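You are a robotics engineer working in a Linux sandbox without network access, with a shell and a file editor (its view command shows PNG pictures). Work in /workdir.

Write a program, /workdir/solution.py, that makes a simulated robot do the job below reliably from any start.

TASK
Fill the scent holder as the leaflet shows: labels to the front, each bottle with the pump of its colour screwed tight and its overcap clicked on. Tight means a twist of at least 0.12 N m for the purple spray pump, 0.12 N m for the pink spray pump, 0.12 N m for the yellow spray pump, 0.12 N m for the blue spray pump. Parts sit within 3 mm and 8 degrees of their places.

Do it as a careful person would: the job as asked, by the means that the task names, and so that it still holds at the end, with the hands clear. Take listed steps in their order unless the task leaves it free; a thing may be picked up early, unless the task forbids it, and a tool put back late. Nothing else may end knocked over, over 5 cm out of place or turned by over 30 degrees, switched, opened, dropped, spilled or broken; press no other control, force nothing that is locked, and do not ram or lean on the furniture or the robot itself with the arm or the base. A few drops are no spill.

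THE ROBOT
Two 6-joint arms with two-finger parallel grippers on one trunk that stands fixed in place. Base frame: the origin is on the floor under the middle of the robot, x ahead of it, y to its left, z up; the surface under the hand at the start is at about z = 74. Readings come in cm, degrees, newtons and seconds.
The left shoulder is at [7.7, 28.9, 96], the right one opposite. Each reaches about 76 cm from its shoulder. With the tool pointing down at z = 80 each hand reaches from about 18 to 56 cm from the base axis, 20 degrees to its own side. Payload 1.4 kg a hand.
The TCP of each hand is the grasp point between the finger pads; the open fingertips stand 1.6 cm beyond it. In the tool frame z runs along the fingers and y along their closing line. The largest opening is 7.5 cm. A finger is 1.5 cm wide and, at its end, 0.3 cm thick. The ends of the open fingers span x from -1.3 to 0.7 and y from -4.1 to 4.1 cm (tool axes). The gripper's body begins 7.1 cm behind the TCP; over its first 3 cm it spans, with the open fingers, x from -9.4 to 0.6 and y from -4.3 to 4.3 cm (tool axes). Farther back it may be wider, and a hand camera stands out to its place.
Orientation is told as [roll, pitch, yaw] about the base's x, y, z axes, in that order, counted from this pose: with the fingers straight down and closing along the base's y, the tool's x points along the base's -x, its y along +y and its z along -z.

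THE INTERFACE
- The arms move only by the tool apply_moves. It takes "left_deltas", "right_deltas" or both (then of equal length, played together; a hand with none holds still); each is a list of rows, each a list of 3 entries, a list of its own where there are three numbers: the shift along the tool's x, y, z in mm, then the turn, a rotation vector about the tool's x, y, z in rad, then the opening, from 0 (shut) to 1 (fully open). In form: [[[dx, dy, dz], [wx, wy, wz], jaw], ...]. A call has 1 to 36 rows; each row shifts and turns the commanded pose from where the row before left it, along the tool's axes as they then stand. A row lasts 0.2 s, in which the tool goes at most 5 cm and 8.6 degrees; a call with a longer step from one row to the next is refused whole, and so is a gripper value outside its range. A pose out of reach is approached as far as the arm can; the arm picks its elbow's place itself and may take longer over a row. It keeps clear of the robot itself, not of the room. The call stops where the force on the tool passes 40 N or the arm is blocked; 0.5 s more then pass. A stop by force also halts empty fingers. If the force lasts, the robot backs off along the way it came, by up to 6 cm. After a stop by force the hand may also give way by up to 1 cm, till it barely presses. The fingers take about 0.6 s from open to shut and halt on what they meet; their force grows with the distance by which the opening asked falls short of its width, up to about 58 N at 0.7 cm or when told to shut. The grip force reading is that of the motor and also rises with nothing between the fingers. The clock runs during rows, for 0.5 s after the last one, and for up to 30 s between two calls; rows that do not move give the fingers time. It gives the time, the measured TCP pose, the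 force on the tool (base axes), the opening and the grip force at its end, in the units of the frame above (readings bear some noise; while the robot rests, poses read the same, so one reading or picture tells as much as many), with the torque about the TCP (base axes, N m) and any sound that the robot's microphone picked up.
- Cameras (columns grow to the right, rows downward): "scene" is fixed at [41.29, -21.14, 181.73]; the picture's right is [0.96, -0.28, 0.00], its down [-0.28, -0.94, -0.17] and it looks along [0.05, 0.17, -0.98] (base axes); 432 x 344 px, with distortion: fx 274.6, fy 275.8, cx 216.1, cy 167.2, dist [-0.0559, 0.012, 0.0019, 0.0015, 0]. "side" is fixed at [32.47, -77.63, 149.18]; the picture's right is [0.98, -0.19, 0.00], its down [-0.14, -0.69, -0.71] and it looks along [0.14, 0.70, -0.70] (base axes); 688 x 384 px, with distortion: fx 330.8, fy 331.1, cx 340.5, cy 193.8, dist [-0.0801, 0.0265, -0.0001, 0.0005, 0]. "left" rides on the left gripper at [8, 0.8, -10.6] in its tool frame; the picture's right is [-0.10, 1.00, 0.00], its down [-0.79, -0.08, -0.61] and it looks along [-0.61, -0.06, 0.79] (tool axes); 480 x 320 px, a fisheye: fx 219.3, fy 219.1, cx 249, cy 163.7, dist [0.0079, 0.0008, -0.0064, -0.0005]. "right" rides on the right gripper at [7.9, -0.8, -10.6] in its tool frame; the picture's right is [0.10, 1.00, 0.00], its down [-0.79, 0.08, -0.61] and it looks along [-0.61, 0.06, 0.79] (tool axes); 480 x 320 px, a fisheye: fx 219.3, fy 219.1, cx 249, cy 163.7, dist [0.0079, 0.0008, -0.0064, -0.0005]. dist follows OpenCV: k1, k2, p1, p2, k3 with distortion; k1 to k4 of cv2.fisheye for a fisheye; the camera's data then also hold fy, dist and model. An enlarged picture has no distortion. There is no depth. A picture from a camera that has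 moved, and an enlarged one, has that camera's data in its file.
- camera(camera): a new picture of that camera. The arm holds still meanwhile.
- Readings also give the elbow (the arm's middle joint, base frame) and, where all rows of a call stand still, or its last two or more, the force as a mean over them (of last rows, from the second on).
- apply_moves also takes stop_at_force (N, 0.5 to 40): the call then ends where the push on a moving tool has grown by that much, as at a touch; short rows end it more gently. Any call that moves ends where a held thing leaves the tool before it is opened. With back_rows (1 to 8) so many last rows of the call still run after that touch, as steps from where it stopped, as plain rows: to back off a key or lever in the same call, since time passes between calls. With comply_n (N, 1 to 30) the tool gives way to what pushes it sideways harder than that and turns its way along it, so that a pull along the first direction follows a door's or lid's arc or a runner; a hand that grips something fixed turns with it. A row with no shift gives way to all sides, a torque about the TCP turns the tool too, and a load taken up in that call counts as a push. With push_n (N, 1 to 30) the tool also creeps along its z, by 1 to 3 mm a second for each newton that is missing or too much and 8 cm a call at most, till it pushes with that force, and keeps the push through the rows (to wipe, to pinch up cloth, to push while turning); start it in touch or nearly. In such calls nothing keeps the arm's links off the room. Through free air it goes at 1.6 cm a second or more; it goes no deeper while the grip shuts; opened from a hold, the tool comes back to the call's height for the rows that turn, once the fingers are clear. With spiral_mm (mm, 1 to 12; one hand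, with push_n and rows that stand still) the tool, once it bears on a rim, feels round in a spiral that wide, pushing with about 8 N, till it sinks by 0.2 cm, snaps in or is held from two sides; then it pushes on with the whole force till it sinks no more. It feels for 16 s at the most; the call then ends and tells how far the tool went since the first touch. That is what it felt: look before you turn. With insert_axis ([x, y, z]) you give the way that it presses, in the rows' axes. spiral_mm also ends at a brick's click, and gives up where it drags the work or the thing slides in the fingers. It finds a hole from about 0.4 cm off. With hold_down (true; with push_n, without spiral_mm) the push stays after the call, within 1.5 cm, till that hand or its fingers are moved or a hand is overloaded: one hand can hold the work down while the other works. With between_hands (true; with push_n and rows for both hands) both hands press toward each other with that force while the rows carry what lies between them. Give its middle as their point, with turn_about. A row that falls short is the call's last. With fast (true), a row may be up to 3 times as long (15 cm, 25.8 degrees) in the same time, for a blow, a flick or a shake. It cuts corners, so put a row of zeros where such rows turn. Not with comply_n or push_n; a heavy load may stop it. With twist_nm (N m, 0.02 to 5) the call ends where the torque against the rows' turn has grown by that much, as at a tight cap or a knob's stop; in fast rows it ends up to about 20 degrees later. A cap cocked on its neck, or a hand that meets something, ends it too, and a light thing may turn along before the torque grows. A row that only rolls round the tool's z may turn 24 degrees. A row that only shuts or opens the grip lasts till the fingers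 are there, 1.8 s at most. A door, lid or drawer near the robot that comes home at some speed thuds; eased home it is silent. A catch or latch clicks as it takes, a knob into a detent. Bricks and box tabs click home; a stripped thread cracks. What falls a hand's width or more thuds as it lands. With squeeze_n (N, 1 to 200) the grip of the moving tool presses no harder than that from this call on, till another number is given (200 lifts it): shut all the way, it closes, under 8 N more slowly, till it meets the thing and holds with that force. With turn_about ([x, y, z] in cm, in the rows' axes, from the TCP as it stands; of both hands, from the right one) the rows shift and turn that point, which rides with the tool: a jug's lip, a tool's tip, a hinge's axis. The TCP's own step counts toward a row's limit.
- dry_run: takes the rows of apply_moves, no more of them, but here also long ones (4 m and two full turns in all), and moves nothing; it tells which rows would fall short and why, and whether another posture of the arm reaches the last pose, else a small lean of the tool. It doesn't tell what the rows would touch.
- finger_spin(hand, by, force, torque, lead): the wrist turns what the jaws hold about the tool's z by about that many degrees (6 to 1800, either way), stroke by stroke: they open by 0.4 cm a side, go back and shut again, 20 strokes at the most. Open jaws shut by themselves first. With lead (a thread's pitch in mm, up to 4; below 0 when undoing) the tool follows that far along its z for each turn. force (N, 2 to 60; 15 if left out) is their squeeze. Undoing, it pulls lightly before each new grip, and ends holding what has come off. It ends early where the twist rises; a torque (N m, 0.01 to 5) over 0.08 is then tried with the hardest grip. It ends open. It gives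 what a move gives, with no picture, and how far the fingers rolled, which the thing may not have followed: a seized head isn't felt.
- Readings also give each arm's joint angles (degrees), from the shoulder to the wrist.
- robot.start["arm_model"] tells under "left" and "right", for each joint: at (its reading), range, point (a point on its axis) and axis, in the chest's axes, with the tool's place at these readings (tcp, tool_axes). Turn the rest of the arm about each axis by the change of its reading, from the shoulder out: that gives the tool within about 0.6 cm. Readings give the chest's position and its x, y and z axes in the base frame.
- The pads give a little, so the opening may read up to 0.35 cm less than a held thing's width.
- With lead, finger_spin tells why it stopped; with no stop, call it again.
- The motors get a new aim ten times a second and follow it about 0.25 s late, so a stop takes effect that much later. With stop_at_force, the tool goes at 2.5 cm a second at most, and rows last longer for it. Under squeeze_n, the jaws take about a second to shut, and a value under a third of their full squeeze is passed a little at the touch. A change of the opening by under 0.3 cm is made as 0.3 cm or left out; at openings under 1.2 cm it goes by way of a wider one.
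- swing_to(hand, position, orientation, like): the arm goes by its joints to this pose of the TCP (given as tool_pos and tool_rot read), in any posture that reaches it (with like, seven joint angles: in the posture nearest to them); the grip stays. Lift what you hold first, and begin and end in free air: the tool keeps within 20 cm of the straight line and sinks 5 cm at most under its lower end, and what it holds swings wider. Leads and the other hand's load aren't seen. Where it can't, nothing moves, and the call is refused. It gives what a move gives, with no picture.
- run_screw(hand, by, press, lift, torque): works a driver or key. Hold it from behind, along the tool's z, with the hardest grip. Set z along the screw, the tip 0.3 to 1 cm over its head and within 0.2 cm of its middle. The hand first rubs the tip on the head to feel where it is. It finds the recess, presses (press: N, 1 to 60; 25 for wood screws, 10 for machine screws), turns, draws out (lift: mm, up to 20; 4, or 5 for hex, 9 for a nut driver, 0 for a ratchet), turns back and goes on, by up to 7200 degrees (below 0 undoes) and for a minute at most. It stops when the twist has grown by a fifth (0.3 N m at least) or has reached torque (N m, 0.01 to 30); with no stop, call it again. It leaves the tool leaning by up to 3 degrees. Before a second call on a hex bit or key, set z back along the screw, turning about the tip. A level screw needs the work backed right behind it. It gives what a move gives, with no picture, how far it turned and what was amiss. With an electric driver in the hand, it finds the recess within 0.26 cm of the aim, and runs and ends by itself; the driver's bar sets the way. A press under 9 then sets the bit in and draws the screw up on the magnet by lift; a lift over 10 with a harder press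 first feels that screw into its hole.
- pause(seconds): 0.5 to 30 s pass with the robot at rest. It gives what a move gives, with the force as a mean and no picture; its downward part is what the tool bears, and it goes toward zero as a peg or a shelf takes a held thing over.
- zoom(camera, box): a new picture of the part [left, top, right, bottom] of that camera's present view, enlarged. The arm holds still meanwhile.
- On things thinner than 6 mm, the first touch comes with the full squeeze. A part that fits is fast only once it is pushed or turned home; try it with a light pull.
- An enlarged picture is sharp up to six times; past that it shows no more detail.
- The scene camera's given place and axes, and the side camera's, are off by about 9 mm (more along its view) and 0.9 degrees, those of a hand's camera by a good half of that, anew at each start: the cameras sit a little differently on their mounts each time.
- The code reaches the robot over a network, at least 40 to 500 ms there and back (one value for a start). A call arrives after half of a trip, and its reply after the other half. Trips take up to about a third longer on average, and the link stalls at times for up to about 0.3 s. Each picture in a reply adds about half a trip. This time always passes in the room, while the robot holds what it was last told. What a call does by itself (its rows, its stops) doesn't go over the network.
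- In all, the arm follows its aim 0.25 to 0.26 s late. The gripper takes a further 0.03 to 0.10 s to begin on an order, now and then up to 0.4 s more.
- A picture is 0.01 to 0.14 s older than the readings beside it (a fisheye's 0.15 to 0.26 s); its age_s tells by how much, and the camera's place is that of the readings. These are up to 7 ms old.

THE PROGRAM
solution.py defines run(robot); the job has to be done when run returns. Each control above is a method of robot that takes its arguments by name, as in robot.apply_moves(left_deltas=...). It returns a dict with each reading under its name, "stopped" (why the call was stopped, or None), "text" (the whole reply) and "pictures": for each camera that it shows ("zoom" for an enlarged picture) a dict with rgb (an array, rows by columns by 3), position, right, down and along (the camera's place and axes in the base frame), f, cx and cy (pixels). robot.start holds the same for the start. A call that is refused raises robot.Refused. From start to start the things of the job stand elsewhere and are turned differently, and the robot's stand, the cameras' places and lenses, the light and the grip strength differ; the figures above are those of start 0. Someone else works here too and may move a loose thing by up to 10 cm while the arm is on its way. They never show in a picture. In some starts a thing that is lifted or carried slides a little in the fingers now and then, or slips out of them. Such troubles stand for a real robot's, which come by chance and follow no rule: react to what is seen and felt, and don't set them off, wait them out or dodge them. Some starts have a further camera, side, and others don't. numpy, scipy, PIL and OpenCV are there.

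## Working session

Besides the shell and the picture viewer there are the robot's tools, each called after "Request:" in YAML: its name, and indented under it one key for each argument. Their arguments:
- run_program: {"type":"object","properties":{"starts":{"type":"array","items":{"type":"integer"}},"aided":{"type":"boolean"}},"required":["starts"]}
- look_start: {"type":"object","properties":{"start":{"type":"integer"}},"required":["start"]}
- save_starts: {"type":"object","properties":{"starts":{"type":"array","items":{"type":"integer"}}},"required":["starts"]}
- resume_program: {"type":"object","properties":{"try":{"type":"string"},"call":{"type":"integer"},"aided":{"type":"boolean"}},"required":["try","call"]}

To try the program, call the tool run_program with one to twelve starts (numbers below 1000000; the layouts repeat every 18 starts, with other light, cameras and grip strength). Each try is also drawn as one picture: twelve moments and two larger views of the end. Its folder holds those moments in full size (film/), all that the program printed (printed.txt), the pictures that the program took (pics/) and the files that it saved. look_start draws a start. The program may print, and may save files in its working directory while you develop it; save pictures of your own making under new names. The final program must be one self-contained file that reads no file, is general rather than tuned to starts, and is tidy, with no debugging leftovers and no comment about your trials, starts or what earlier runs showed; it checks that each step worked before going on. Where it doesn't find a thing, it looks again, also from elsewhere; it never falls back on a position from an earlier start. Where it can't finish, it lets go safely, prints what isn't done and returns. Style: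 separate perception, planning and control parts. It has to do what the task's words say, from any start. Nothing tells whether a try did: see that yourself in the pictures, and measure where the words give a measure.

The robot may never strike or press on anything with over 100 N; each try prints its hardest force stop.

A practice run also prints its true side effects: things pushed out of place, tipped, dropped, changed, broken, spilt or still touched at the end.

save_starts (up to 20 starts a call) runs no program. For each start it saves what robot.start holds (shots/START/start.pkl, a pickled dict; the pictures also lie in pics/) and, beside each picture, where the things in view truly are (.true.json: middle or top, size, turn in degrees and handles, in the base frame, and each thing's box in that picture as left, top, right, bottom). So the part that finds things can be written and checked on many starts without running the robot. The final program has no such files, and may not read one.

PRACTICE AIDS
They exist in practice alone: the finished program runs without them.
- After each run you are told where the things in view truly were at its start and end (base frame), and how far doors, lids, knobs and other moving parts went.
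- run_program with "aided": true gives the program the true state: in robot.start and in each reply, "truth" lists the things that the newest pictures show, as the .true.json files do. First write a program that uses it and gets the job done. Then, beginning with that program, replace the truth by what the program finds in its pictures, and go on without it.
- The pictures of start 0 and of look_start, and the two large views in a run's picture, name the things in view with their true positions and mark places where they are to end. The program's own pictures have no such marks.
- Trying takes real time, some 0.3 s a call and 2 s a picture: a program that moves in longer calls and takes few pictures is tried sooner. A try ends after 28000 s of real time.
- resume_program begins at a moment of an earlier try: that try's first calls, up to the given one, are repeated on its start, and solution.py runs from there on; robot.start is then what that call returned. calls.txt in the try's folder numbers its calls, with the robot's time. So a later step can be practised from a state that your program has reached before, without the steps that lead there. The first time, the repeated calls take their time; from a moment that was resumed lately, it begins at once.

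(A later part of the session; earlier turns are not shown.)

```bash
cd /workdir/dev; cat src/4_control.py
```

```text
# ======================================================================================
# Control
# ======================================================================================

class Arm:
    """Moves one arm. Each joint is aimed past its goal by as much as friction holds it back.

    A joint cannot creep: it sticks, then jumps. Steps below a degree are therefore made by
    a short pulse of its aim, of which it follows the share YIELD beyond a dead zone.
    """

    FRICTION = np.radians([0.45, 1.65, 1.1, 0.85, 0.85, 0.8])
    MOST_BIAS = np.radians([0.6, 1.5, 1.5, 1.1, 0.9, 0.9])
    STIFFNESS = np.array([80, 80, 80, 10, 10, 10])
    STILL, PLAY, LONGEST_TAP = np.radians([0.06, 0.2, 0.9])
    YIELD = 0.42
    ALL, SHOULDER, WRIST = np.array([[1] * 6, [0, 1, 0, 0, 0, 0], [0, 0, 0, 1, 1, 0]])
    SIDEWAYS = np.array([0.25, 0, 0, 1, 1, 1])
    TAPPED_TOGETHER = np.array([[0, 1, 0, 0, 0, 1], [0, 0, 1, 0, 1, 0], [1, 0, 0, 1, 0, 0]])

    def __init__(self, robot, hand, model):
        self.robot, self.hand, self.model, self.chain = robot, hand, model, model.chain
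        self.sounds = []
        self.note(robot.start)
        self.aim, self.drive, self.aim_known = self.q.copy(), self.q.copy(), False
        self.bias, self.band, self.dead = np.zeros(6), self.FRICTION.copy(), 1.55 * self.FRICTION
        self.sense = np.zeros(6)
        self.jaw = FULL_OPENING

    def note(self, reading):
        """Takes over a reply; the tool's place refines the coarser joint readings."""
        self.reading = reading
        q = np.radians(np.array(reading[self.hand + "_joint angles"])[Chain.MOVING])
        place = self.chain.forward(q)[0][0, :3, 3]
        slopes = self.chain.jacobian(q, place)[:3]
        miss = np.array(reading[self.hand + "_tool_pos"]) - place
        self.q = q + slopes.T @ np.linalg.solve(slopes @ slopes.T + 400 * np.eye(3), miss)
        self.width = reading[self.hand + "_gripper_width"]
        self.force = np.array(reading[self.hand + "_wrist_force"])
        self.torque = np.array(reading[self.hand + "_ft_torque"])
        if reading.get("heard"):
            self.sounds.append(str(reading["heard"]))

    @property
    def tool(self):
        return self.model.tool(self.q)

    @property
    def camera(self):
        return self.tool @ self.model.mount

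    @property
    def fingers(self):
        return Body(finger_shape(round(self.width, 1)), self.tool)

    @property
    def twist(self):
        """The torque against a clockwise turn about the vertical, as the last joint feels it."""
        along = read_pose(self.reading, self.hand)[:3, 2]
        return self.torque @ along / along[2]

    def heard(self, *words):
        return any(word in sound for sound in self.sounds for word in words)

    def swing(self, q):
        """Goes to these joint angles by an absolute command, so the aim is known again."""
        T = self.chain.forward(q)[0][0]
        angles = Rotation.from_matrix(T[:3, :3] @ TOOL_DOWN).as_euler("xyz", degrees=True)
        self.note(self.robot.swing_to(hand=self.hand, position=T[:3, 3].tolist(),
                                      orientation=angles.tolist(),
                                      like=np.insert(np.degrees(q), 2, 0).tolist()))
        self.aim, self.aim_known = q.copy(), True
        self.bias[:], self.sense[:] = 0, 0

    def send(self, aims, **options):
        """Plays joint aims as rows of tool steps."""
        low, high = self.chain.limits
        aims = np.clip(aims, low + 0.01, high - 0.01)
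        poses = self.chain.forward(np.vstack([self.aim, aims]))[0]
        rows, last = [], poses[0]
        for target in poses[1:]:
            step = to_twist(inverse(last) @ target)
            parts = int(max(np.linalg.norm(step[:3]) / 4.8, np.linalg.norm(step[3:]) / 0.145)) + 1
            spin = Rotation.from_rotvec(-np.outer(np.arange(parts), step[3:] / parts))
            rows += [[move.tolist(), (step[3:] / parts).tolist(), self.jaw / FULL_OPENING]
                     for move in spin.apply(10 * step[:3] / parts)]
            last = target
        for first in range(0, len(rows), 36):
            self.note(self.robot.apply_moves(**{self.hand + "_deltas": rows[first:first + 36]},
                                             **options))
            if self.reading["stopped"]:
                self.aim, self.aim_known = self.q + self.bias, False
                raise Setback(f"the {self.hand} arm was stopped: {self.reading['stopped']}")
        self.aim = aims[-1]

    def set_jaw(self, opening, squeeze=None):
        self.jaw = opening
        options = {} if squeeze is None else {"squeeze_n": squeeze}
        self.send([self.aim] * (2 if squeeze is None else 4), **options)

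    def follow_joints(self, goals):
        """Drives the joints through these angles; at the end they ease off, lest they creep."""
        goals = np.array(goals)
        for k in range(len(goals) - 2, -1, -1):
            goals[k] = np.clip(goals[k + 1], goals[k] - self.PLAY, goals[k] + self.PLAY)
        aims, q, slack = [], self.q, self.aim - self.q
        for goal in goals:
            moving = abs(goal - q) > self.STILL
            sense = np.sign(goal - q)
            slack = np.where(moving, self.bias + sense * self.band, slack)
            self.sense = np.where(moving, sense, self.sense)
            q = np.where(moving, goal, q)
            aims.append(q + slack)
        self.drive = aims[-1]
        eased = q + self.bias + np.clip(slack - self.bias, -0.4 * self.band, 0.4 * self.band)
        self.send(aims + [self.drive] * 3 + [eased])

    def follow(self, poses):
        goals = self.model.joints(poses)
        if np.isnan(goals).any():
            raise Setback(f"a pose is out of the {self.hand} arm's reach")
        self.follow_joints(goals)

    def rebias(self, change, before, driven):
        """Changes the aims at rest; a joint that crept unbidden was aimed off to that side."""
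        crept = (self.q - before) * np.logical_not(driven)
        crept = (crept + 0.3 * self.FRICTION * np.sign(crept)) * (abs(crept) > 2.5 * self.STILL)
        self.bias = np.clip(self.bias + change - crept, -self.MOST_BIAS, self.MOST_BIAS)

    def learn(self, before, old_sense, driven=True):
        """Joints that have just moved freely show where their friction lets go."""
        moved = (self.q - before) * self.sense > self.STILL
        excess = (self.drive - self.q - self.bias) * self.sense - self.band
        excess = np.where(driven & (moved | (excess > 0)), excess, 0)
        excess = np.clip(excess, -0.6 * self.FRICTION, self.FRICTION)
        widen = np.clip(self.band + excess / 2 * (old_sense == -self.sense),
                        0.5 * self.FRICTION, 1.5 * self.FRICTION) - self.band
        self.band += widen
        self.rebias((excess - widen) * self.sense, before, driven)

    def move(self, goal, step=1.5, leg=10.0):
        """Goes straight to a pose through free air; each leg makes up for the one before."""
        for target in line(self.tool, goal, leg):
            before, old_sense = self.q, self.sense
            self.follow(line(self.tool, target, step))
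            self.learn(before, old_sense)

    def tap(self, step):
        """Makes a small step of the joints by pulses, and learns their dead zones from it."""
        before, rest, sense = self.q, self.q + self.bias, np.sign(step)
        pulses = (sense * self.dead + step / self.YIELD) * self.TAPPED_TOGETHER
        self.send([rest, *(aim for pulse in pulses if pulse.any() for aim in (rest + pulse, rest)),
                   rest + step])
        lack = (step - self.q + before) * sense / self.YIELD
        lack = np.where(abs(self.q - before) < self.STILL, np.maximum(lack, 0.3 * self.FRICTION), lack)
        lack = 0.35 * np.clip(lack, -self.FRICTION, self.FRICTION) * abs(sense)
        self.rebias(lack * sense, before, sense)
        self.dead = np.clip(self.dead + lack, self.FRICTION, 2.4 * self.FRICTION)
        self.sense = self.sense * (sense == 0)

    def miss(self, goal, point):
        """What the tool lacks to the goal: the shift of a point in its frame, and the turn."""
        tool = self.tool
        return np.r_[apply(goal, point) - apply(tool, point),
                     Rotation.from_matrix(goal[:3, :3] @ tool[:3, :3].T).as_rotvec()]

    def height(self, goal, point):
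        """How far the point still stands above its goal."""
        return -self.miss(goal, point)[2]

    def slopes(self, point):
        return self.chain.jacobian(self.q, apply(self.tool, point))

    def joint_step(self, miss, slopes, least, joints=ALL):
        """The step that makes up for a miss, without the joints that would hardly move."""
        for _ in range(3):
            usable = slopes * joints
            step = joints * np.linalg.solve(usable.T @ usable + 2 * np.eye(6), usable.T @ miss)
            joints = joints * (abs(step) > least)
        return step * (joints > 0)

    def correct(self, weights, miss, point, joints=ALL):
        """One step against a weighted miss. Tells whether any joint was worth moving."""
        slopes = weights @ self.slopes(point)
        step = self.joint_step(weights @ miss, slopes, 0.02 / (np.linalg.norm(slopes, axis=0) + 1e-6),
                               joints)
        if abs(step).max() > self.LONGEST_TAP:
            before, old_sense = self.q, self.sense
            step *= abs(step) > 0.25 * self.FRICTION
            self.follow_joints([self.q + step])
            self.learn(before, old_sense, step != 0)
        elif step.any():
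            self.tap(step)
        return step.any()

    def settle(self, goal, point=(0, 0, PAD), within=0.1, tries=6, height=1.0):
        """Corrects until the point is within reach of its goal. Returns what is left."""
        weights = np.diag([1, 1, height, 7, 7, 7])
        for attempt in range(tries + 1):
            miss = self.miss(goal, point)
            left = np.linalg.norm((weights @ miss).reshape(2, 3), axis=1).max()
            if left < within or attempt == tries or not self.correct(weights, miss, point):
                return left

    def line_up(self, goal, point, radius=0.0, within=0.04, tries=8):
        """Brings the point, sideways, onto the arc on which the shoulder lowers it to its goal.

        The yaw counts by as much as it shifts a corner at this radius.
        """
        for attempt in range(tries + 1):
            if self.height(goal, point) < 0.2:
                self.hoist(shift(z=0.3) @ goal, point)
            miss, slopes = self.miss(goal, point), self.slopes(point)
            weights = np.diag([1, 1, 0, 0, 0, radius])
            weights[:2, 2] = -slopes[:2, 1] / slopes[2, 1]
            left = np.linalg.norm(weights @ miss)
            if (left < within or attempt == tries
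                    or not self.correct(weights, miss, point, self.SIDEWAYS)):
                return left

    def plunge(self, goal, point, lag=1.1, sense=1):
        """Lowers the point by the shoulder alone until it catches. Returns the height left.

        It has caught when it trails its aim by `lag` more than it did on setting off.
        """
        rest, slope = self.q + self.bias, -self.slopes(point)[2, 1]
        left = asked = start = sense * self.height(goal, point)
        trailing = None
        while left > 0.05 and left - asked < lag + (1.0 if trailing is None else trailing):
            asked = min(asked, left) - 0.35
            self.send([rest + sense * self.SHOULDER * ((start - asked) / slope + self.band)] * 4)
            left = sense * self.height(goal, point)
            if trailing is None and start - left > 0.15:
                trailing = np.clip(left - asked, -0.2, 1.0)
        return left

    def hoist(self, goal, point):
        self.plunge(goal, point, 2.0, -1)
        self.send([self.q + self.bias])

    def sink(self, goal, point, step=0.45, lag=1.0):
        """Goes straight down in short steps until it catches. Returns the height left."""
        weights = np.diag([1, 1, 1, 7, 7, 7])
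        height = asked = start = self.height(goal, point)
        while height > 0.1 and height - asked < lag + 0.8 * (start - height < 0.2):
            asked = min(asked, height) - step
            self.follow_joints([self.q + self.joint_step(
                weights @ self.miss(shift(z=asked) @ goal, point), weights @ self.slopes(point),
                0.15 * self.FRICTION)])
            height = self.height(goal, point)
        return height

    def press(self, point, forces, done, give=0.9):
        """Presses down at a point of the tool, ever harder, until `done` says so."""
        rest, start = self.q + self.bias + self.SHOULDER * self.band, self.tool
        slopes = self.slopes(point)
        per_newton = -slopes[2] / 100 / self.STIFFNESS
        for force in forces:
            self.send([rest + force * per_newton] * 4)
            miss = self.miss(start, point)
            if done() or np.linalg.norm(miss[:2]) > give or miss[2] > 1.5 * give:
                break
            rest += 1.2 * self.joint_step(miss[:2], slopes[:2], 0, self.WRIST)
        self.send([self.q + self.bias + share * force * per_newton for share in (0.7, 0.4, 0.2, 0)])
```

```bash
cd /workdir/dev; sed -n 1,340p src/5_job.py
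```

```text
# ======================================================================================
# The job
# ======================================================================================

def outline_box(thing, margin):
    """The corners of a box round the thing."""
    points = apply(thing.pose, np.vstack([solid.points for solid in thing.shape]))
    return corners(*zip(points.min(0) - margin, points.max(0) + margin))


class Job:
    # Offsets, along and across the camera's view, at which a fit is tried.
    SEARCH = np.array([(0, 0), (0.13, 0), (-0.13, 0), (0, 0), (0.26, 0), (-0.26, 0), (0.06, 0.1),
                       (0.06, -0.1), (-0.12, 0.1), (-0.12, -0.1), (0.38, 0), (-0.38, 0)])
    TURNING_SQUEEZE, HARDEST_SQUEEZE, TIGHT, MOST_TURNS = 31, 43, 0.17, 4
    ATTEMPTS = 14

    def __init__(self, robot):
        self.calibration = Calibration(robot.start)
        self.cameras = Cameras(robot, self.calibration)
        self.scene = Scene()
        self.planner = Planner(self.scene, self.calibration.models)
        self.arms = {hand: Arm(robot, hand, self.calibration.models[hand]) for hand in HANDS}
        self.busy = self.arms["left"]
        self.parked = set()
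        self.held = self.grip = self.in_hand = None
        self.mishaps = 0

    # ---- moving about

    def travel(self, arm, goal):
        """Takes the hand through free air, with the other arm out of the way."""
        for other in self.arms.values():
            if other is not arm:
                self.park(other)
        self.parked.discard(arm.hand)
        self.go(arm, goal)

    def spheres(self, arm):
        load = [load_spheres(self.held.kind, self.in_hand)] if self.held else []
        return np.vstack([hand_spheres(round(arm.width, 1)), *load])

    def go(self, arm, goal):
        self.busy = arm
        if not arm.aim_known:
            arm.swing(arm.q)
        before = arm.q
        arm.follow(self.planner.route(arm.hand, arm.tool, goal, self.spheres(arm), [self.held]))
        arm.learn(before, arm.sense)

    def park(self, arm):
        if arm.hand not in self.parked:
            self.go(arm, PARKED[arm.hand])
            self.parked.add(arm.hand)

    def withdraw(self, arm):
        """Rises straight up until hand and load are clear of all things."""
        for _ in range(7):
            above = shift(z=2) @ arm.tool
            room = gaps(arm.tool[None], self.spheres(arm), self.scene.bodies(self.held)).min()
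            if room > 2 or np.isinf(self.planner.strain(arm.hand, above, 1)[0]):
                break
            arm.move(above, 1.0)

    # ---- looking

    def look(self, arm, points):
        """A close-up of these points, and the fingers as they stand in it."""
        picture = self.cameras.close_up(arm.hand, arm.camera, points)
        return picture, Body(arm.fingers.shape, arm.model.tool(picture.joints))

    def view(self, points, **options):
        """Takes the nearer hand's camera to where it sees these points well."""
        arm = self.arms["left" if points[:, 1].mean() > 0 else "right"]
        self.travel(arm, self.planner.viewpoint(arm.hand, points, **options))
        return arm

    def sweep(self, upset=False):
        """Searches picture after picture for what is missing, and pauses after each."""
        for name in self.calibration.given:
            for arm in self.arms.values():
                self.park(arm)
            picture = self.cameras.overview(name)
            if upset and name == "scene":
                self.scene.review(picture, self.scene.loose(), upset=True)
            self.scene.survey(picture, upset=upset)
            yield
        for y, x in itertools.product((38, 13, -13, -38), (38, 58)):
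            arm = self.view(corners((x - 6, x + 6), (y - 8, y + 8), [TABLE + 2]), lean=15, range_=38)
            self.scene.survey(self.cameras.overview(arm.hand), [arm.fingers], upset)
            yield

    def look_around(self, arm, thing, goal):
        """Makes sure that nothing has been moved into the way down to this tool pose."""
        near = [other for other in self.scene.loose()
                if other is not self.held and np.linalg.norm(other.middle - goal[:3, 3]) < 24]
        self.scene.review(self.cameras.overview(arm.hand), near, [arm.fingers])
        room = gaps(goal[None], self.spheres(arm), self.scene.bodies(thing), floor=0).min()
        if room < -0.4:
            raise Setback(f"something is in the way of the {thing}")

    def sight_holder(self, name, picture, others):
        holder = self.scene.holder
        near = around(holder.pose, 4.5, range(-9, 10, 3))
        shape = holder_shape(tuple(self.scene.order or ()))
        found = search(picture, shape, near, (2, 2, 1.5, 3, 3, 4), others)
        if found.score > 0.3:
            found = fit(picture, Body(shape, found.pose), (2, 2, 2, 4, 4, 4), others, 0.4)
        if found.score > 0.65:
            self.calibration.add(name, picture, found)
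            return found.pose
        return None

    def sight_fingers(self, arm):
        for opening in (4.5, FULL_OPENING):
            arm.set_jaw(opening)
            arm.send([arm.aim] * 2)
            shape = finger_shape(round(arm.width, 2), 3)
            picture, fingers = self.look(arm, apply(arm.tool, corners((-2, 2), (-5, 5), (-1, 2))))
            tries = [fit(picture, Body(shape, fingers.pose @ shift(x, y)), [0.6] * 6, (), 0.6,
                         fingers.pose) for x in (-0.5, 0, 0.5) for y in (-0.5, 0, 0.5)]
            found = max(tries, key=lambda result: result.score)
            if found.score > 0.3:
                self.calibration.add(arm.hand, picture, found, of_holder=False)

    def update_calibration(self):
        """Solves anew; what the scene camera found moves with that camera."""
        old = self.calibration.camera("scene")
        self.calibration.solve()
        new = self.calibration.camera("scene")
        for thing in self.scene.things:
            if thing.pose is not None:
                line_of_sight = new[:3, :3] @ apply(inverse(old), thing.middle)
                seen = new[:3, 3] + line_of_sight * (thing.middle[2] - new[2, 3]) / line_of_sight[2]
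                thing.pose = shift(*seen - thing.middle) @ thing.pose
        self.scene.holder.pose = self.calibration.holder

    def calibrate(self):
        """Looks at the holder from many postures to learn where the hands truly are."""
        scene, holder = self.scene, self.scene.holder
        self.calibration.holder = standing(*holder.pose[:2, 3], yaw_of(holder.pose))
        picture = self.cameras.close_up("scene", self.calibration.camera("scene"),
                                        outline_box(holder, 3))
        self.sight_holder("scene", picture, scene.bodies(holder))
        plates = np.zeros((len(POCKETS), len(COLOURS)))
        for arm, side in zip(self.arms.values(), (1, -1)):
            views = [(0, 15, 36, 0), (40, 10, 32, 4), (30, 45, 30, -5), (0, 50, 34, 0),
                     (-35, 35, 28, 5), (-30, 0, 27, 0), (5, 25, 24, -4)]
            for k, (aside, lean, range_, y) in enumerate(views):
                target = apply(holder.pose, corners((-3, 3), side * y + np.arange(-8, 9, 4), [2]))
                self.travel(arm, self.planner.viewpoint(arm.hand, target, side * aside, lean,
                                                        range_, [holder]))
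                if k == 0:
                    self.sight_fingers(arm)
                picture, fingers = self.look(arm, outline_box(holder, 3 if k < 2 else 1))
                others = [*scene.bodies(holder), fingers]
                seen = self.sight_holder(arm.hand, picture, others)
                if seen is not None:
                    plates += read_plates(picture, seen, others)
                    order = [COLOURS[k] for k in plates.argmax(1)]
                    if len(set(order)) == len(order) and plates.max(1).min() > 0.5:
                        scene.order = order
                if k in (0, 2, len(views) - 1):
                    self.update_calibration()
        if scene.order is None:
            raise Setback("the holder's name plates cannot be read")

    def locate(self, arm, thing, leeway=2.0):
        """Finds a loose thing near where it is thought to be, from where the hand is now."""
        picture, fingers = self.look(arm, outline_box(thing, 0.7 * leeway + 0.3))
        in_stand = thing.kind == "pump" and not is_lying(thing.pose)
        others = [*self.scene.bodies(thing, self.scene.stand if in_stand else None), fingers]
        spread = Scene.NEAR_BY if lean_of(thing.pose) < 5 else Scene.ASKEW
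        turned = leeway > 1 and (thing.kind == "bottle" or is_lying(thing.pose))
        poses = around(thing.pose, leeway, range(-45, 45, 9) if turned else [0])
        found = search(picture, thing.shape, poses, spread, others)
        if found.score < 0.8:
            start = thing.pose if found.pose is None else found.pose
            better = track(picture, Body(thing.shape, start), spread, others)
            found = better if better.score > max(found.score, 0.75) else found
        if found.score < 0.5:
            raise Setback(f"the {thing} is not where it was")
        thing.pose = found.pose
        if thing.kind == "bottle":
            thing.note_label(picture, others)
        elif is_lying(thing.pose):
            thing.pose = levelled(thing.pose)

    def inspect(self, thing):
        """Looks at a loose thing from near by; a bottle from more sides till its label shows."""
        for aside in (0, 45, -45):
            arm = self.view(outline_box(thing, -0.7), aside=aside, but=[thing])
            height, upright = thing.pose[2, 3], lean_of(thing.pose) < 5
            self.locate(arm, thing)
            if upright:
                thing.pose = standing(*thing.pose[:2, 3], yaw_of(thing.pose), height)
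            if thing.kind != "bottle" or thing.label_known or is_lying(thing.pose):
                break

    def spot(self, thing, point):
        """Looks for a lost thing round a point, however it may rest there."""
        goal = self.scene.goal(thing)
        at_goal = np.linalg.norm((point - goal[:3, 3])[:2]) < 5
        box = point + corners((-4, 4), (-4, 4), (-1, 3))
        thing.pose, thing.label_odds = None, np.zeros(4)
        arm = self.view(box, lean=35 if at_goal else 15, range_=28)
        picture, fingers = self.look(arm, point + corners((-7, 7), (-7, 7), (-2, 4)))
        steps = np.arange(-4.5, 4.6, 0.4)
        sets = self.scene.possible_poses(thing, True, point[0] + steps, point[1] + steps)
        if at_goal:
            sets.insert(0, around(goal, 1.5, heights=(0, 0.7, 1.4)))
        found = self.scene.seek(picture, thing, sets, [fingers], rummage, Scene.NEAR_BY)
        if found.score < 0.55:
            return False
        thing.pose = found.pose
        off = inverse(goal) @ found.pose
        if np.linalg.norm(off[:2, 3]) < 1.2 and lean_of(off) < 6:
            if thing.kind == "bottle":
                thing.placed = bool(off[2, 3] < 0.8)
            else:
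                height = self.sight_stack(arm, thing.colour, thing)[1]
                thing.placed = bool(height < self.scene.seat_height(thing) + ENGAGED[thing.kind])
        return True

    def find(self, thing):
        """Looks for a lost thing: on the table, in its place, and where it was last."""
        leads = [apply(self.scene.goal(thing), (0, 0, 2))]
        if thing.pose is not None:
            leads.append(np.r_[thing.middle[:2], TABLE + 3])
        thing.pose, thing.placed = None, False
        for _ in self.sweep(upset=True):
            if thing.pose is not None:
                leads.insert(0, thing.middle)
            while leads:
                if self.spot(thing, leads.pop(0)):
                    return
        raise Setback(f"the {thing} cannot be found")

    def sight_stack(self, arm, colour, top=None):
        """The pose of a seated bottle as seen from here, and the height of its topmost part."""
        bottle, pump, cap = parts = self.scene.parts(colour)
        picture, fingers = self.look(arm, apply(bottle.pose, corners((-2.6, 2.6), (-2.6, 2.6), (2, 13.5))))
        mounted = parts[:parts.index(top or bottle) + 1]
        heights = [apply(inverse(bottle.pose), part.pose[:3, 3])[2] for part in mounted]
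        others = [*self.scene.bodies(*mounted), fingers]

        def stack(count):
            return sum((raised(part.shape, height)
                        for part, height in zip(mounted[:count], heights)), ())

        found = track(picture, Body(stack(3), bottle.pose), (0.5, 0.5, 0.4, 0.6, 0.6, 3), others,
                      bottle.pose)
        if top is not None and not top.done:
            heights[-1], score = height_on_axis(
                picture, top.shape, found.pose, self.scene.seat_height(top) + np.arange(0, 1.5, 0.28),
                [*others, Body(stack(-1), found.pose)])
            if score < 0.55:
                raise Setback(f"the {top} is not in its place")
            top.pose = bottle.pose @ shift(z=heights[-1])
            found = fit(picture, Body(stack(3), found.pose), (0.5, 0.5, 0.4, 0.4, 0.4, 3), others, 0.2)
        if found.score < 0.45:
            raise Setback(f"the {bottle} is not in its pocket")
        return found.pose, heights[-1]

    def sight_axis(self, arm, colour, top, height):
        """An upright pose on the bottle's axis, this high above its foot."""
        return shift(*apply(self.sight_stack(arm, colour, top)[0], (0, 0, height)))

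    def check_hold(self, arm):
        """Measures how the held thing sits in the fingers."""
        thing = self.held
        thing.pose = arm.tool @ self.in_hand
        if arm.width < 0.6:
            raise Setback(f"the {thing} has slipped out of the fingers")
        shape = pump_shape(thing.colour, tube=True) if thing.kind == "pump" else thing.shape
        if thing.kind == "bottle":
            ratio = (arm.width + 0.03) / HOLDS["bottle"].width
            shape = squeezed(shape, self.in_hand[1, :3], ratio if 0.9 < ratio < 1 else 1)
        for leeway in (1, 4):
            picture, fingers = self.look(arm, outline_box(Body(shape, thing.pose), leeway - 0.5))
            found = fit_held(picture, Body(shape, fingers.pose @ self.grip), fingers.pose,
                             [fingers, *self.scene.bodies(thing)], leeway)
            if found.score > 0.6:
                break
        if found.score < 0.45:
            raise Setback(f"the {thing} does not sit in the fingers as it should")
        self.in_hand, thing.pose = inverse(fingers.pose) @ found.pose, found.pose
        change = to_twist(inverse(self.grip) @ self.in_hand)
        if np.linalg.norm(change[:3]) > 0.3 or np.linalg.norm(change[3:5]) > 0.05:
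            self.grip = self.in_hand

    # ---- handling

    def pick(self, arm, thing, grasp):
        hold = HOLDS[thing.kind]
        arm.jaw = hold.opening
        self.travel(arm, shift(z=hold.rise) @ thing.pose @ grasp)
        self.locate(arm, thing, 1.5)
        self.look_around(arm, thing, thing.pose @ grasp)
        arm.move(shift(z=0.45 * hold.rise) @ thing.pose @ grasp)
        self.locate(arm, thing, 1.0)
        arm.settle(shift(z=0.45 * hold.rise) @ thing.pose @ grasp, within=0.25, height=0.3)
        arm.move(shift(z=0.4) @ thing.pose @ grasp, 1.0)
        arm.settle(thing.pose @ grasp, within=0.15)
        self.locate(arm, thing, 0.6)
        arm.settle(thing.pose @ grasp, within=0.15)
        arm.set_jaw(0, hold.squeeze)
        if abs(arm.width - hold.width + 0.15) > 0.45:
            raise Setback(f"the fingers miss the {thing}")
        off = to_twist(inverse(arm.tool) @ thing.pose @ grasp)
        self.in_hand = self.grip = from_twist(off * [1, 0, 1, 0, 1, 0]) @ inverse(grasp)
        self.held, self.mishaps = thing, 0
        arm.move(shift(z=hold.lift) @ arm.tool, 0.5, 2.2)
        self.check_hold(arm)

    def release(self, arm):
        thing, hold = self.held, HOLDS[self.held.kind]
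        thing.pose = arm.tool @ self.in_hand
        self.held = None
        arm.set_jaw(hold.opening)
        arm.move(shift(z=hold.rise) @ arm.tool, 1.0, 3.6)

    def holding(self, T, height=0.0):
        """The tool pose that has the held thing this far above the pose T."""
        return shift(z=height) @ T @ inverse(self.in_hand)

    def set_down(self, arm, spot):
        """Puts the held thing on the table."""
        thing = self.held
        if thing.kind != "bottle":
            spot = self.planner.best_yaw(arm.hand, thing, spot, self.in_hand)
        self.travel(arm, self.holding(spot, 5))
        self.check_hold(arm)
        self.look_around(arm, thing, self.holding(spot))
        middle = apply(self.in_hand, thing.shape[0].middle)
        arm.move(self.holding(spot, 1.6))
        arm.settle(self.holding(spot, 1.3), middle, 0.2, height=0.5)
        arm.sink(self.holding(spot, -1), middle, lag=0.7)
```

```bash
cd /workdir/dev; sed -n 340,660p src/5_job.py
```

```text
        arm.sink(self.holding(spot, -1), middle, lag=0.7)
        place = apply(arm.tool, middle) - apply(spot, thing.shape[0].middle)
        self.release(arm)
        thing.pose = shift(*place[:2]) @ spot

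    def put_away(self, arm):
        """Lowers whatever is held to the table by feel, and lets go."""
        tool = self.planner.drop_off(arm.hand, self.held, np.clip(180 - lean_of(arm.tool), 10, 35))
        self.travel(arm, shift(z=10) @ tool)
        arm.sink(tool, FINGERTIP)
        self.release(arm)

    def feed(self, arm, sight, depth, point=(0, 0, 0), radius=0.0, ahead=0.0, within=0.04,
             onward=0.0):
        """Lowers the held thing past an edge; where it catches, it is lifted and tried again.

        `sight` measures the pose at which the thing is level with that edge. With `onward`,
        the thing must then go down freely to that depth.
        """
        along = arm.camera[:2, 2] / np.linalg.norm(arm.camera[:2, 2])
        offsets = (self.SEARCH * within / 0.04 + [ahead, 0]) @ [along, along[::-1] * [-1, 1]]
        gate = sight()
        for offset in offsets:
            lead = apply(self.in_hand, point)
            if arm.height(self.holding(gate), lead) < 0.25:
                arm.hoist(self.holding(gate, 0.35), lead)
            arm.settle(shift(*offset) @ self.holding(gate, 0.5), lead, 0.22, 4, 0.6)
            gate = sight()
            lead = apply(self.in_hand, point)
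            if arm.height(self.holding(gate), lead) > -0.3:
                arm.line_up(shift(*offset) @ self.holding(gate), lead, radius, within)
            if arm.plunge(self.holding(gate, -depth), lead) < depth - 0.38:
                if not onward or arm.sink(shift(*offset) @ self.holding(gate, -onward), lead) < 0.5:
                    return offset
                arm.move(shift(z=0.8 - arm.height(self.holding(gate), lead)) @ arm.tool, 1.0)
        raise Setback(f"the {self.held} does not go in")

    # ---- bottles

    def sight_pocket(self, arm, thing):
        """The bottle's goal as the hand's camera sees the holder from here."""
        self.check_hold(arm)
        holder, goal = self.scene.holder, self.scene.goal(thing)
        picture, fingers = self.look(arm, apply(goal, corners((-9, 9), (-4, 4), (0, 3))))
        found = track(picture, Body(holder_shape(tuple(self.scene.order)), holder.pose),
                      (0.6, 0.6, 0.5, 0.7, 0.7, 1.5), [*self.scene.bodies(holder), fingers],
                      shift(*goal[:3, 3]))
        if found.score < 0.4:
            raise Setback("the holder is not where it was")
        return found.pose @ inverse(holder.pose) @ goal

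    def seat(self, arm, bottle):
        """Lowers the held bottle into its pocket."""
        goal, rim = self.scene.goal(bottle), HOLDER_HEIGHT - POCKET_FLOOR
        self.travel(arm, self.holding(goal, rim + 4))
        self.check_hold(arm)
        arm.move(self.holding(goal, rim + 1.3))
        goal = self.sight_pocket(arm, bottle)
        arm.settle(self.holding(goal, rim + 0.6), self.in_hand[:3, 3], 0.12, height=0.4)
        self.feed(arm, lambda: self.sight_pocket(arm, bottle) @ shift(z=rim - BOTTLE_BEVEL), 0.6,
                  radius=3.0)
        arm.sink(self.holding(goal, -0.1), self.in_hand[:3, 3], lag=0.8)
        self.release(arm)
        bottle.placed = True

    def check_seat(self, bottle):
        """Makes sure that the bottle stands on the floor of its pocket, its label to the front."""
        goal = bottle.pose = self.scene.goal(bottle)
        bottle.label_odds = np.array([2.0, 0, 0, 0])
        arm, box = self.busy, outline_box(bottle, -0.7)
        self.travel(arm, self.planner.viewpoint(
            arm.hand, box, -self.planner.bearing(arm.hand, goal[:3, 3]), 35, but=[bottle, self.scene.holder]))
        self.locate(arm, bottle, 1.0)
        off = inverse(goal) @ bottle.pose
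        if np.linalg.norm(off[:3, 3]) > 1.2:
            raise Setback(f"the {bottle} does not stand right in its pocket")
        bottle.placed = bottle.done = bool(abs(yaw_of(off)) < 8)
        if bottle.done:
            bottle.pose, bottle.label_odds = goal, np.array([8.0, 0, 0, 0])

    # ---- pumps

    def insert(self, arm, pump):
        """Threads the pump's tube into the bottle and sets its collar on the thread."""
        bottle = self.scene.bottles[pump.colour]
        mouth = bottle.pose @ shift(z=BOTTLE_HEIGHT)
        mouth = self.planner.best_yaw(arm.hand, pump, mouth, self.in_hand)

        def sight(height=0.0):
            self.check_hold(arm)
            return (self.sight_axis(arm, pump.colour, None, BOTTLE_HEIGHT + height)
                    @ pose(mouth[:3, :3]))

        self.travel(arm, self.holding(mouth, TUBE_LENGTH + 2))
        self.feed(arm, lambda: sight(TUBE_LENGTH), 0.7, (0, 0, -TUBE_LENGTH), within=0.11, onward=3.2)
        try:
            arm.sink(self.holding(sight(), 1.3), self.in_hand[:3, 3], step=0.6, lag=1.3)
            self.feed(arm, sight, BOTTLE_HEIGHT - THREAD_START + 0.2, ahead=0.1)
        finally:
            self.release(arm)
        pump.pose, pump.placed = bottle.pose @ shift(z=THREAD_START), True

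    def screw(self, pump):
        """Turns the collar stroke by stroke until it is down and the twist has clearly risen."""
        stroke = self.planner.stroke(pump)
        arm, hold = self.arms[stroke.hand], HOLDS["pump"]
        headings = np.linspace(stroke.first - 8, stroke.last, (stroke.first - stroke.last) // 25 + 2)
        feet = np.array([self.scene.bottles[pump.colour].pose[:3, 3]] * 2)
        height = pump.pose[2, 3] - feet[0, 2]

        def sight(end):
            """Notes where the bottle is seen from one end of the stroke."""
            nonlocal height
            seen, height = self.sight_stack(arm, pump.colour, pump)
            feet[end] = apply(seen, (0, 0, height)) - height * UP
            if height > PUMP_SEAT + ENGAGED["pump"]:
                raise Setback(f"the {pump} is not on the thread")

        def at(heading, rise=0.0):
            share = (headings[0] - heading) / (headings[0] - headings[-1])
            return (shift(*feet[0] + share * (feet[1] - feet[0]) + (height + rise) * UP)
                    @ grasp_pose("pump", heading, stroke.lean))

        def swivel(first, last, step, rise=0.0):
            between = np.linspace(first, last, int(abs(last - first) / step) + 2)
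            arm.follow(np.array([at(heading, rise) for heading in between[1:]]))

        arm.jaw = hold.opening
        self.travel(arm, at(stroke.first, hold.rise))
        sight(slice(None))
        arm.move(at(stroke.first, 2.5))
        arm.settle(at(stroke.first, 2.5), within=0.25, height=0.3)
        arm.move(at(stroke.first), 1.0)
        swivel(stroke.first, headings[0], 4)
        free, squeeze, turned, stalls = [arm.twist], self.TURNING_SQUEEZE, 0, 0
        while turned < self.MOST_TURNS * 360:
            sight(0 if turned else slice(None))
            arm.settle(at(headings[0]), within=0.13)
            arm.set_jaw(0, squeeze)
            if abs(arm.width - hold.width + 0.15) > 0.45:
                raise Setback(f"the fingers miss the {pump}")
            twists, before = [], height
            for first, last in zip(headings, headings[1:]):
                swivel(first, last, 4, -0.1)
                twists.append(arm.twist)
                turned += first - last
                tight = len(twists) > 1 and min(twists[-2:]) - np.median(free) > self.TIGHT
                if tight:
                    break
            arm.set_jaw(hold.opening - 0.4)
            sight([] if tight else 1)
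            stalls = stalls + 1 if tight else 0
            if tight and (height < PUMP_SEAT + 0.2 or stalls > 1 and turned > 700):
                arm.move(at(last, hold.rise), 1.0, 2.6)
                pump.pose, pump.done = self.scene.goal(pump), True
                return
            if height > PUMP_SEAT + 0.15:
                free += twists
            elif before < PUMP_SEAT + 0.08:
                squeeze = min(squeeze + 6, self.HARDEST_SQUEEZE)
            start = arm.q
            swivel(last, headings[0], 7)
            arm.learn(start, arm.sense)
        raise Setback(f"the {pump} does not get tight")

    # ---- overcaps

    def cover(self, arm, cap):
        """Slips the cap over the pump's head and ferrule."""
        pump, head = self.scene.pumps[cap.colour], PUMP_HEIGHT - COLLAR_HEIGHT
        goal = self.planner.best_yaw(arm.hand, cap, self.scene.goal(cap), self.in_hand)

        def sight(height):
            self.check_hold(arm)
            return self.sight_axis(arm, cap.colour, pump, CAP_SEAT + height) @ pose(goal[:3, :3])

        self.travel(arm, self.holding(goal, head + 2.5))
        self.feed(arm, lambda: sight(head), 0.7, within=0.08)
        try:
            self.feed(arm, lambda: sight(FERRULE_HEIGHT), FERRULE_HEIGHT)
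        finally:
            self.release(arm)
        cap.pose, cap.placed = self.scene.goal(cap), True

    def click(self, cap):
        """Presses on the cap with the shut fingers until it snaps home."""
        def snapped():
            return any(arm.heard("snap", "click") for arm in self.arms.values())

        def sight():
            seen, height = self.sight_stack(arm, cap.colour, cap)
            if height > CAP_SEAT + ENGAGED["cap"]:
                raise Setback(f"the {cap} sits too high on its pump")
            return apply(seen, (0, 0, height + CAP_HEIGHT))

        hand, tool = self.planner.pressing(cap, apply(cap.pose, (0, 0, CAP_HEIGHT)), self.busy.hand)
        arm = self.arms[hand]
        arm.jaw = HOLDS["cap"].opening
        self.travel(arm, shift(z=3) @ tool)
        tool = shift(*sight() - apply(tool, FINGERTIP)) @ tool
        if not snapped():
            arm.set_jaw(0, 10)
            arm.move(shift(z=1.0) @ tool, 1.0)
            arm.settle(shift(z=0.6) @ tool, FINGERTIP, 0.22)
            arm.line_up(tool, FINGERTIP, within=0.1)
            arm.plunge(shift(z=-1) @ tool, FINGERTIP, lag=0.7)
            arm.press(FINGERTIP, range(5, 36, 3), snapped)
            arm.move(shift(z=3) @ arm.tool, 1.0)
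            arm.set_jaw(HOLDS["cap"].opening)
            sight()
        cap.pose, cap.done = self.scene.goal(cap), snapped()

    # ---- the whole

    def prepare(self):
        """Finds all things and learns the arms' errors."""
        for hand, arm in self.arms.items():
            arm.swing(arm.model.joints(PARKED[hand])[0])
            self.parked.add(hand)
        for _ in self.sweep():
            if not self.scene.missing():
                break
        if self.scene.holder.pose is None:
            raise Setback("the holder cannot be found")
        self.calibrate()

    def carry(self, thing, put_in_place):
        """Takes a thing to its place, or to the table if it needs another grip."""
        if not self.held:
            self.inspect(thing)
        direct = (thing.kind != "bottle" or thing.label_known) and not (self.held and self.mishaps > 1)
        plan = self.planner.transfer(thing, direct, self.held and (self.busy.hand, self.in_hand))
        arm = self.arms[plan.hand]
        if not self.held:
            self.pick(arm, thing, plan.grasp)
        if plan.final:
            put_in_place(arm, thing)
        else:
            self.set_down(arm, plan.goal)

    def free_hand(self, opening):
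        """Gets the busy hand clear. What it still holds, it keeps."""
        arm = self.busy
        if self.held and arm.width < 0.6:
            self.held = None
        if not self.held and arm.width > 0.6 and arm.jaw == 0:
            arm.set_jaw(max(opening, min(arm.width + 1, FULL_OPENING)))
        self.withdraw(arm)

    def recover(self, thing):
        """Finds out how things stand after a setback."""
        self.busy.send([self.busy.aim] * 4)
        self.free_hand(HOLDS[thing.kind].opening)
        self.mishaps += 1
        if self.held and self.mishaps < 4:
            self.check_hold(self.busy)
            return
        if self.held:
            self.put_away(self.busy)
        self.find(thing)

    def install(self, thing):
        """Puts a thing in its place and makes it fast, with as many new starts as it takes."""
        put_in_place, make_fast = {"bottle": (self.seat, self.check_seat),
                                   "pump": (self.insert, self.screw),
                                   "cap": (self.cover, self.click)}[thing.kind]
        upset = thing.pose is None
        for _ in range(self.ATTEMPTS):
            try:
                if upset:
                    self.recover(thing)
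                if not thing.placed:
                    for arm in self.arms.values():
                        arm.sounds.clear()
                    self.carry(thing, put_in_place)
                if thing.placed:
                    make_fast(thing)
                if thing.done:
                    return
                upset = False
            except Setback as setback:
                thing.trouble, upset = setback, True
        self.let_go()

    def let_go(self):
        """Puts down what is held, and takes both hands away."""
        with suppress(Setback):
            self.free_hand(0)
            if self.held:
                self.put_away(self.busy)
        for arm in self.arms.values():
            with suppress(Setback):
                self.park(arm)

    def work(self):
        self.prepare()
        for step in range(3):
            for colour in self.scene.order:
                parts = self.scene.parts(colour)
                if not self.held and all(part.done for part in parts[:step]):
                    self.install(parts[step])


def run(robot):
    job = Job(robot)
    try:
        job.work()
    except Setback as setback:
        print(f"Stopped: {setback}.")
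    job.let_go()
    undone = [part for colour in COLOURS for part in job.scene.parts(colour) if not part.done]
    for part in undone:
        print(f"Not done: the {part}" + (f" ({part.trouble})." if part.trouble else "."))
    if not undone:
        print("The holder is filled.")
```

```bash
cd /workdir/dev; cat dbg.py x1.py build.py lib.py ed.py
```

```text
import pickle, io, time, os, base64, zlib, traceback
LOGF=open('log.txt','w',buffering=1); NC=[0]; NP=[0]; RAW=[]; CLK=[0]; T0=time.time()
def say(*a):
    LOGF.write('[%d %.0fs] '%(NC[0],CLK[0])+' '.join(np.array2string(x,precision=2,suppress_small=True,max_line_width=200) if isinstance(x,np.ndarray) else ('%.2f'%x if isinstance(x,float) else str(x)) for x in a)+'\n')
def pz(T): return 'xyz %s yaw %.1f lean %.1f'%(T[:3,3].round(2),yaw_of(T),lean_of(T))
def tz(T): return 'xyz %s head %.0f lean %.0f'%(T[:3,3].round(1),np.degrees(np.arctan2(-T[0,1],T[1,1])),180-lean_of(T))
class Spy:
    def __init__(s,r): s.r=r; s.start=r.start; s.Refused=r.Refused; s.last=None
    def __getattr__(s,n):
        f=getattr(s.r,n)
        def g(**k):
            r=f(**k); NC[0]+=1; CLK[0]=r.get('clock',CLK[0]); s.last=r
            if r.get('stopped'): say('STOP',r['stopped'])
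            for l in r['text'].split('\n'):
                if any(w in l.lower() for w in ('sound','click','thud','crack','heard','short','slid','left the')): say('TEXT',l[:300])
            RAW.append((NC[0],n,k,{a:b for a,b in r.items() if a!='pictures'}))
            return r
        return g
def shot(picture,bodies=(),others=(),tag=''):
    im=np.clip(picture.rgb[...,::-1]*230,0,255).astype(np.uint8).copy()
    for b in bodies:
        for e in visible_edges(picture,b,[o for o in others if o is not b]):
            off,q=find_edge(picture,e,3)
            for x,f,s in zip(e.pixels,off,q):
                ok=s>.3 and abs(f)<1.8
                cv2.circle(im,tuple(int(round(v)) for v in x),1,(0,255,0) if ok else (0,0,255),-1)
    if picture.joints is not None: im=im[::-1,::-1].copy()
    cv2.putText(im,'%d %s'%(NC[0],tag),(3,14),0,0.5,(0,255,255),1); NP[0]+=1
    cv2.imwrite('o%04d_%03d.jpg'%(NC[0],NP[0]),im)
DEPTH=[0]
def _wrap_fit(f,name):
    def g(picture,*a,**k):
        DEPTH[0]+=1
        try: r=f(picture,*a,**k)
        finally: DEPTH[0]-=1
        if DEPTH[0]==0:
            keep_case(name,picture,a,k,r)
            shape=a[0].shape if name=='fit' else a[0]; others=a[2 if name=='fit' else 3] if len(a)>(2 if name=='fit' else 3) else k.get('others',())
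            if shape[0].paint!='dark' and picture.rgb.shape[0]<700:
                shot(picture,[Body(shape,r.pose)] if r.pose is not None else [],others,'%s %s %.2f'%(name,shape[0].paint,r.score))
            if shape[0].paint!='dark': say('   ',name,shape[0].paint,float(r.score),pz(r.pose) if r.pose is not None else None)
        return r
    return g
fit=_wrap_fit(fit,'fit'); track=_wrap_fit(track,'fit'); search=_wrap_fit(search,'search')
_ha=height_on_axis
def height_on_axis(picture,shape,base,heights,others):
    DEPTH[0]+=1; r=_ha(picture,shape,base,heights,others); DEPTH[0]-=1; say('    axis fit ',float(r[0]),float(r[1])); shot(picture,[Body(shape,base@shift(z=r[0]))],others,'axis %.2f %.2f'%r); return r
_settle=Arm.settle
def _s(self,goal,*a,**k):
    n=NC[0]; p=a[0] if a else k.get('point',(0,0,PAD)); m=self.miss(goal,p); r=_settle(self,goal,*a,**k); say('    settle',m[:3],'->',self.miss(goal,p)[:3],float(r),'in',NC[0]-n); return r
Arm.settle=_s
_lu=Arm.line_up; PL=[0]
def _l(self,goal,p,*a,**k):
    n=NC[0]; m=self.miss(goal,p); r=_lu(self,goal,p,*a,**k); PL[0]+=1; say('    line_up',m[:3],'->',self.miss(goal,p)[:3],float(r),'in',NC[0]-n); return r
Arm.line_up=_l
def _mk(name):
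    f=getattr(Arm,name)
    def g(self,goal,p,*a,**k):
        n=NC[0]; r=f(self,goal,p,*a,**k); say('   ','hoist' if len(a)>1 and a[1]==-1 else name,float(r),self.miss(goal,p)[:3],self.force,'in',NC[0]-n); return r
    setattr(Arm,name,g)
_mk('plunge'); _mk('sink')
_tw=Arm.twist.fget
Arm.twist=property(lambda self:(say('    twist %.3f head %.0f'%(_tw(self),heading_of(self.tool)),self.force),_tw(self))[1])
_sc=Job.sight_stack
Job.sight_stack=lambda self,arm,*p:(lambda r:(say('  stack',float(r[1]),pz(r[0])),r)[1])(_sc(self,arm,*p))
_fd=Job.feed
def _f(self,arm,sight,depth,*a,**k):
    n=PL[0]; r=_fd(self,arm,sight,depth,*a,**k); g=sight(); m=-arm.miss(self.holding(g),self.in_hand[:3,3]); al=arm.camera[:2,2]/np.linalg.norm(arm.camera[:2,2])
    say('FED',self.held,float(depth),'tries',PL[0]-n,np.r_[m[:2]@al,m[:2]@(al[::-1]*[-1,1]),m[2]])
Job.feed=_f
_st=Planner.stroke
Planner.stroke=lambda self,*a:(lambda r:(say(r),r)[1])(_st(self,*a))
_pr=Arm.press
def _p(self,point,forces,done,*a):
    s=self.tool; return _pr(self,point,forces,lambda:(say('    press',self.force,self.miss(s,point)[:3],self.sounds),done())[1],*a)
Arm.press=_p
STATES=[]
_send=Arm.send
def _sd(self,aims,**k):
    r=_send(self,aims,**k); STATES.append((NC[0],self.hand,self.q,self.aim.copy(),self.aim_known,self.force,np.array(self.reading[self.hand+'_ft_torque']),self.chain.jacobian(self.q,self.chain.forward(self.q)[0][0,:3,3]))); return r
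Arm.send=_sd
def _trace(cls,names):
    for n in names:
        def mk(f,n):
            def g(self,*a,**k):
                say(n,*[tz(x) if isinstance(x,np.ndarray) and x.shape==(4,4) else getattr(x,'hand',x) for x in a if not isinstance(x,(list,Picture))]); return f(self,*a,**k)
            return g
        if hasattr(cls,n): setattr(cls,n,mk(getattr(cls,n),n))
_trace(Job,'survey calibrate inspect pick release go seat set_down insert screw cover click recover'.split())
class _P(pickle.Pickler):
    def persistent_id(s,o):
        if isinstance(o,Spy): return 'robot'
        if isinstance(o,type) and globals().get(o.__name__) is o and o.__module__==Job.__module__: return o.__name__
CASES=[]; NZ=[0]
_zoom=Cameras.zoom
def _z(self,name,low,high):
    p=_zoom(self,name,low,high); p.src=(NZ[0],name,self.gains[name]); NZ[0]+=1; return p
Cameras.zoom=_z
def _key(b): return b
def keep_case(name,picture,a,k,r):
    if hasattr(picture,'src'):
        b=io.BytesIO(); _P(b).dump(dict(n=NC[0],name=name,src=picture.src,focal=picture.focal,centre=picture.centre,camera=picture.camera,joints=picture.joints,a=a,k=k,r=r)); CASES.append(zlib.compress(b.getvalue()))
def checkpoint(job,tag):
    b=io.BytesIO(); job.cameras.lenses={n:{**{k:v for k,v in d.items()},'rgb':np.zeros(d['rgb'].shape,np.uint8)} for n,d in job.cameras.lenses.items()}
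    _P(b).dump(job); open('ck_%04d_%s.b64'%(NC[0],tag),'w').write(base64.b64encode(zlib.compress(b.getvalue())).decode()); say('CHECKPOINT',tag)
def restore(robot,text,n):
    class U(pickle.Unpickler):
        def persistent_load(s,p): return robot if p=='robot' else globals()[p]
    NC[0]=n; return U(io.BytesIO(zlib.decompress(base64.b64decode(text)))).load()
def guarded(main):
    def run(robot):
        try: main(Spy(robot))
        except Exception as e: say('EXC',[(f.name,f.lineno) for f in traceback.extract_tb(e.__traceback__) if len(f.name)>3],repr(e)); print(repr(e)[:150])
        say('END real %.0f s'%(time.time()-T0)); pickle.dump(RAW,open('raw.pkl','wb')); pickle.dump(STATES,open('states.pkl','wb')); pickle.dump((NZ[0],CASES),open('cases.pkl','wb'))
    return run
@guarded
def run(robot):
    job=Job(robot)
    for arm in job.arms.values():
        arm.swing(arm.model.joints(PARKED[arm.hand])[0]); job.parked.add(arm.hand)
    job.survey(); job.calibrate(); sc=job.scene
    for t in sc.things: say(t,pz(t.pose) if t.pose is not None else None)
    checkpoint(job,'cal')
    for group in (sc.bottles,sc.pumps,sc.caps):
        for c in sc.order: job.install(group[c]); say('DONE',group[c]); checkpoint(job,c+group[c].kind)
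    for arm in job.arms.values(): job.park(arm)
import glob,sys,subprocess
src=''.join(open(f).read() for f in sorted(glob.glob('/workdir/dev/src/[1-9]_*.py')))
for extra in sys.argv[1:]:
    if ':' in extra:
        r,t=extra.split(':'); f=sorted(glob.glob(f'/workdir/runs/{r}*/ck_*{t}*.b64'))[0]; n=int(f.split('ck_')[1][:4]); print(f.split('/')[-2],n)
        src+='\nCK=(%r,%d)\n'%(open(f).read(),n)
    else: src+='\n\n'+open('/workdir/dev/'+extra).read()
open('/workdir/solution.py','w').write(src)
subprocess.run('cd /workdir && python3 -c "import solution"',shell=True)
import glob,sys,types
def load(upto=9):
    m=types.ModuleType('sol'); sys.modules['sol']=m
    src=''.join(open(f).read() for f in sorted(glob.glob('/workdir/dev/src/[1-%d]_*.py'%upto)))
    open('/workdir/dev/_all.py','w').write(src)
    exec(compile(src,'/workdir/dev/_all.py','exec'),m.__dict__); return m
def overlay(S,pic,bodies,others=(),flip=False,scale=1):
    import cv2,numpy as np
    im=np.clip(pic.rgb[...,::-1]*255,0,255).astype(np.uint8).copy()
    for b in bodies:
        for e in S.visible_edges(pic,b,[o for o in others if o is not b]):
            off,q=S.find_edge(pic,e,3)
            for x,f,s in zip(e.pixels,off,q):
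                ok=s>.3 and abs(f)<1.8
                cv2.circle(im,tuple(int(round(v)) for v in x),0 if ok else 1,(0,255,0) if ok else (0,0,255),-1)
    return im[::-1,::-1] if flip else im

def unpickle(S,data):
    import pickle,io,zlib
    class U(pickle.Unpickler):
        def persistent_load(s,p): return None if p=='robot' else getattr(S,p)
    return U(io.BytesIO(zlib.decompress(data))).load()
def cases(S,run):
    import pickle,cv2
    d=glob.glob('/workdir/runs/'+run+'*')[0]; nz,C=pickle.load(open(d+'/cases.pkl','rb'))
    Z=sorted(glob.glob(d+'/pics/*_zoom.png'),key=lambda f:int(f.split('/')[-1].split('_')[0]))[-nz:]
    for c in C:
        c=unpickle(S,c); c['pic']=lambda c=c:S.Picture(cv2.imread(Z[c['src'][0]])[...,::-1]*c['src'][2],c['focal'],c['centre'],c['camera'],c['joints'])
        c['shape']=c['a'][0].shape if c['name']=='fit' else c['a'][0]; yield c
def job_of(S,run,tag):
    import base64
    return unpickle(S,base64.b64decode(open(sorted(glob.glob('/workdir/runs/%s*/ck_*%s*.b64'%(run,tag)))[0]).read()))
def picture_of(S,job,f,hand='right'):
    import json,cv2
    d=json.load(open(f[:-3]+'json')); m=job.calibration.models[hand]
    q=m.chain.inverse(S.camera_pose(d)@S.inverse(m.given_mount))[0]
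    return S.Picture(cv2.imread(f)[...,::-1]*job.cameras.gains[hand],d['f'],(d['cx'],d['cy']),job.calibration.camera(hand,q),q)
def sub(f,a,b,n=1):
    f={'g':'src/1_geometry.py','p':'src/2_perception.py','l':'src/3_planning.py','c':'src/4_control.py','j':'src/5_job.py'}.get(f,f)
    s=open(f).read(); assert s.count(a)>=1,(f,a); assert n==0 or s.count(a)==n,(f,a,s.count(a)); open(f,'w').write(s.replace(a,b))
```

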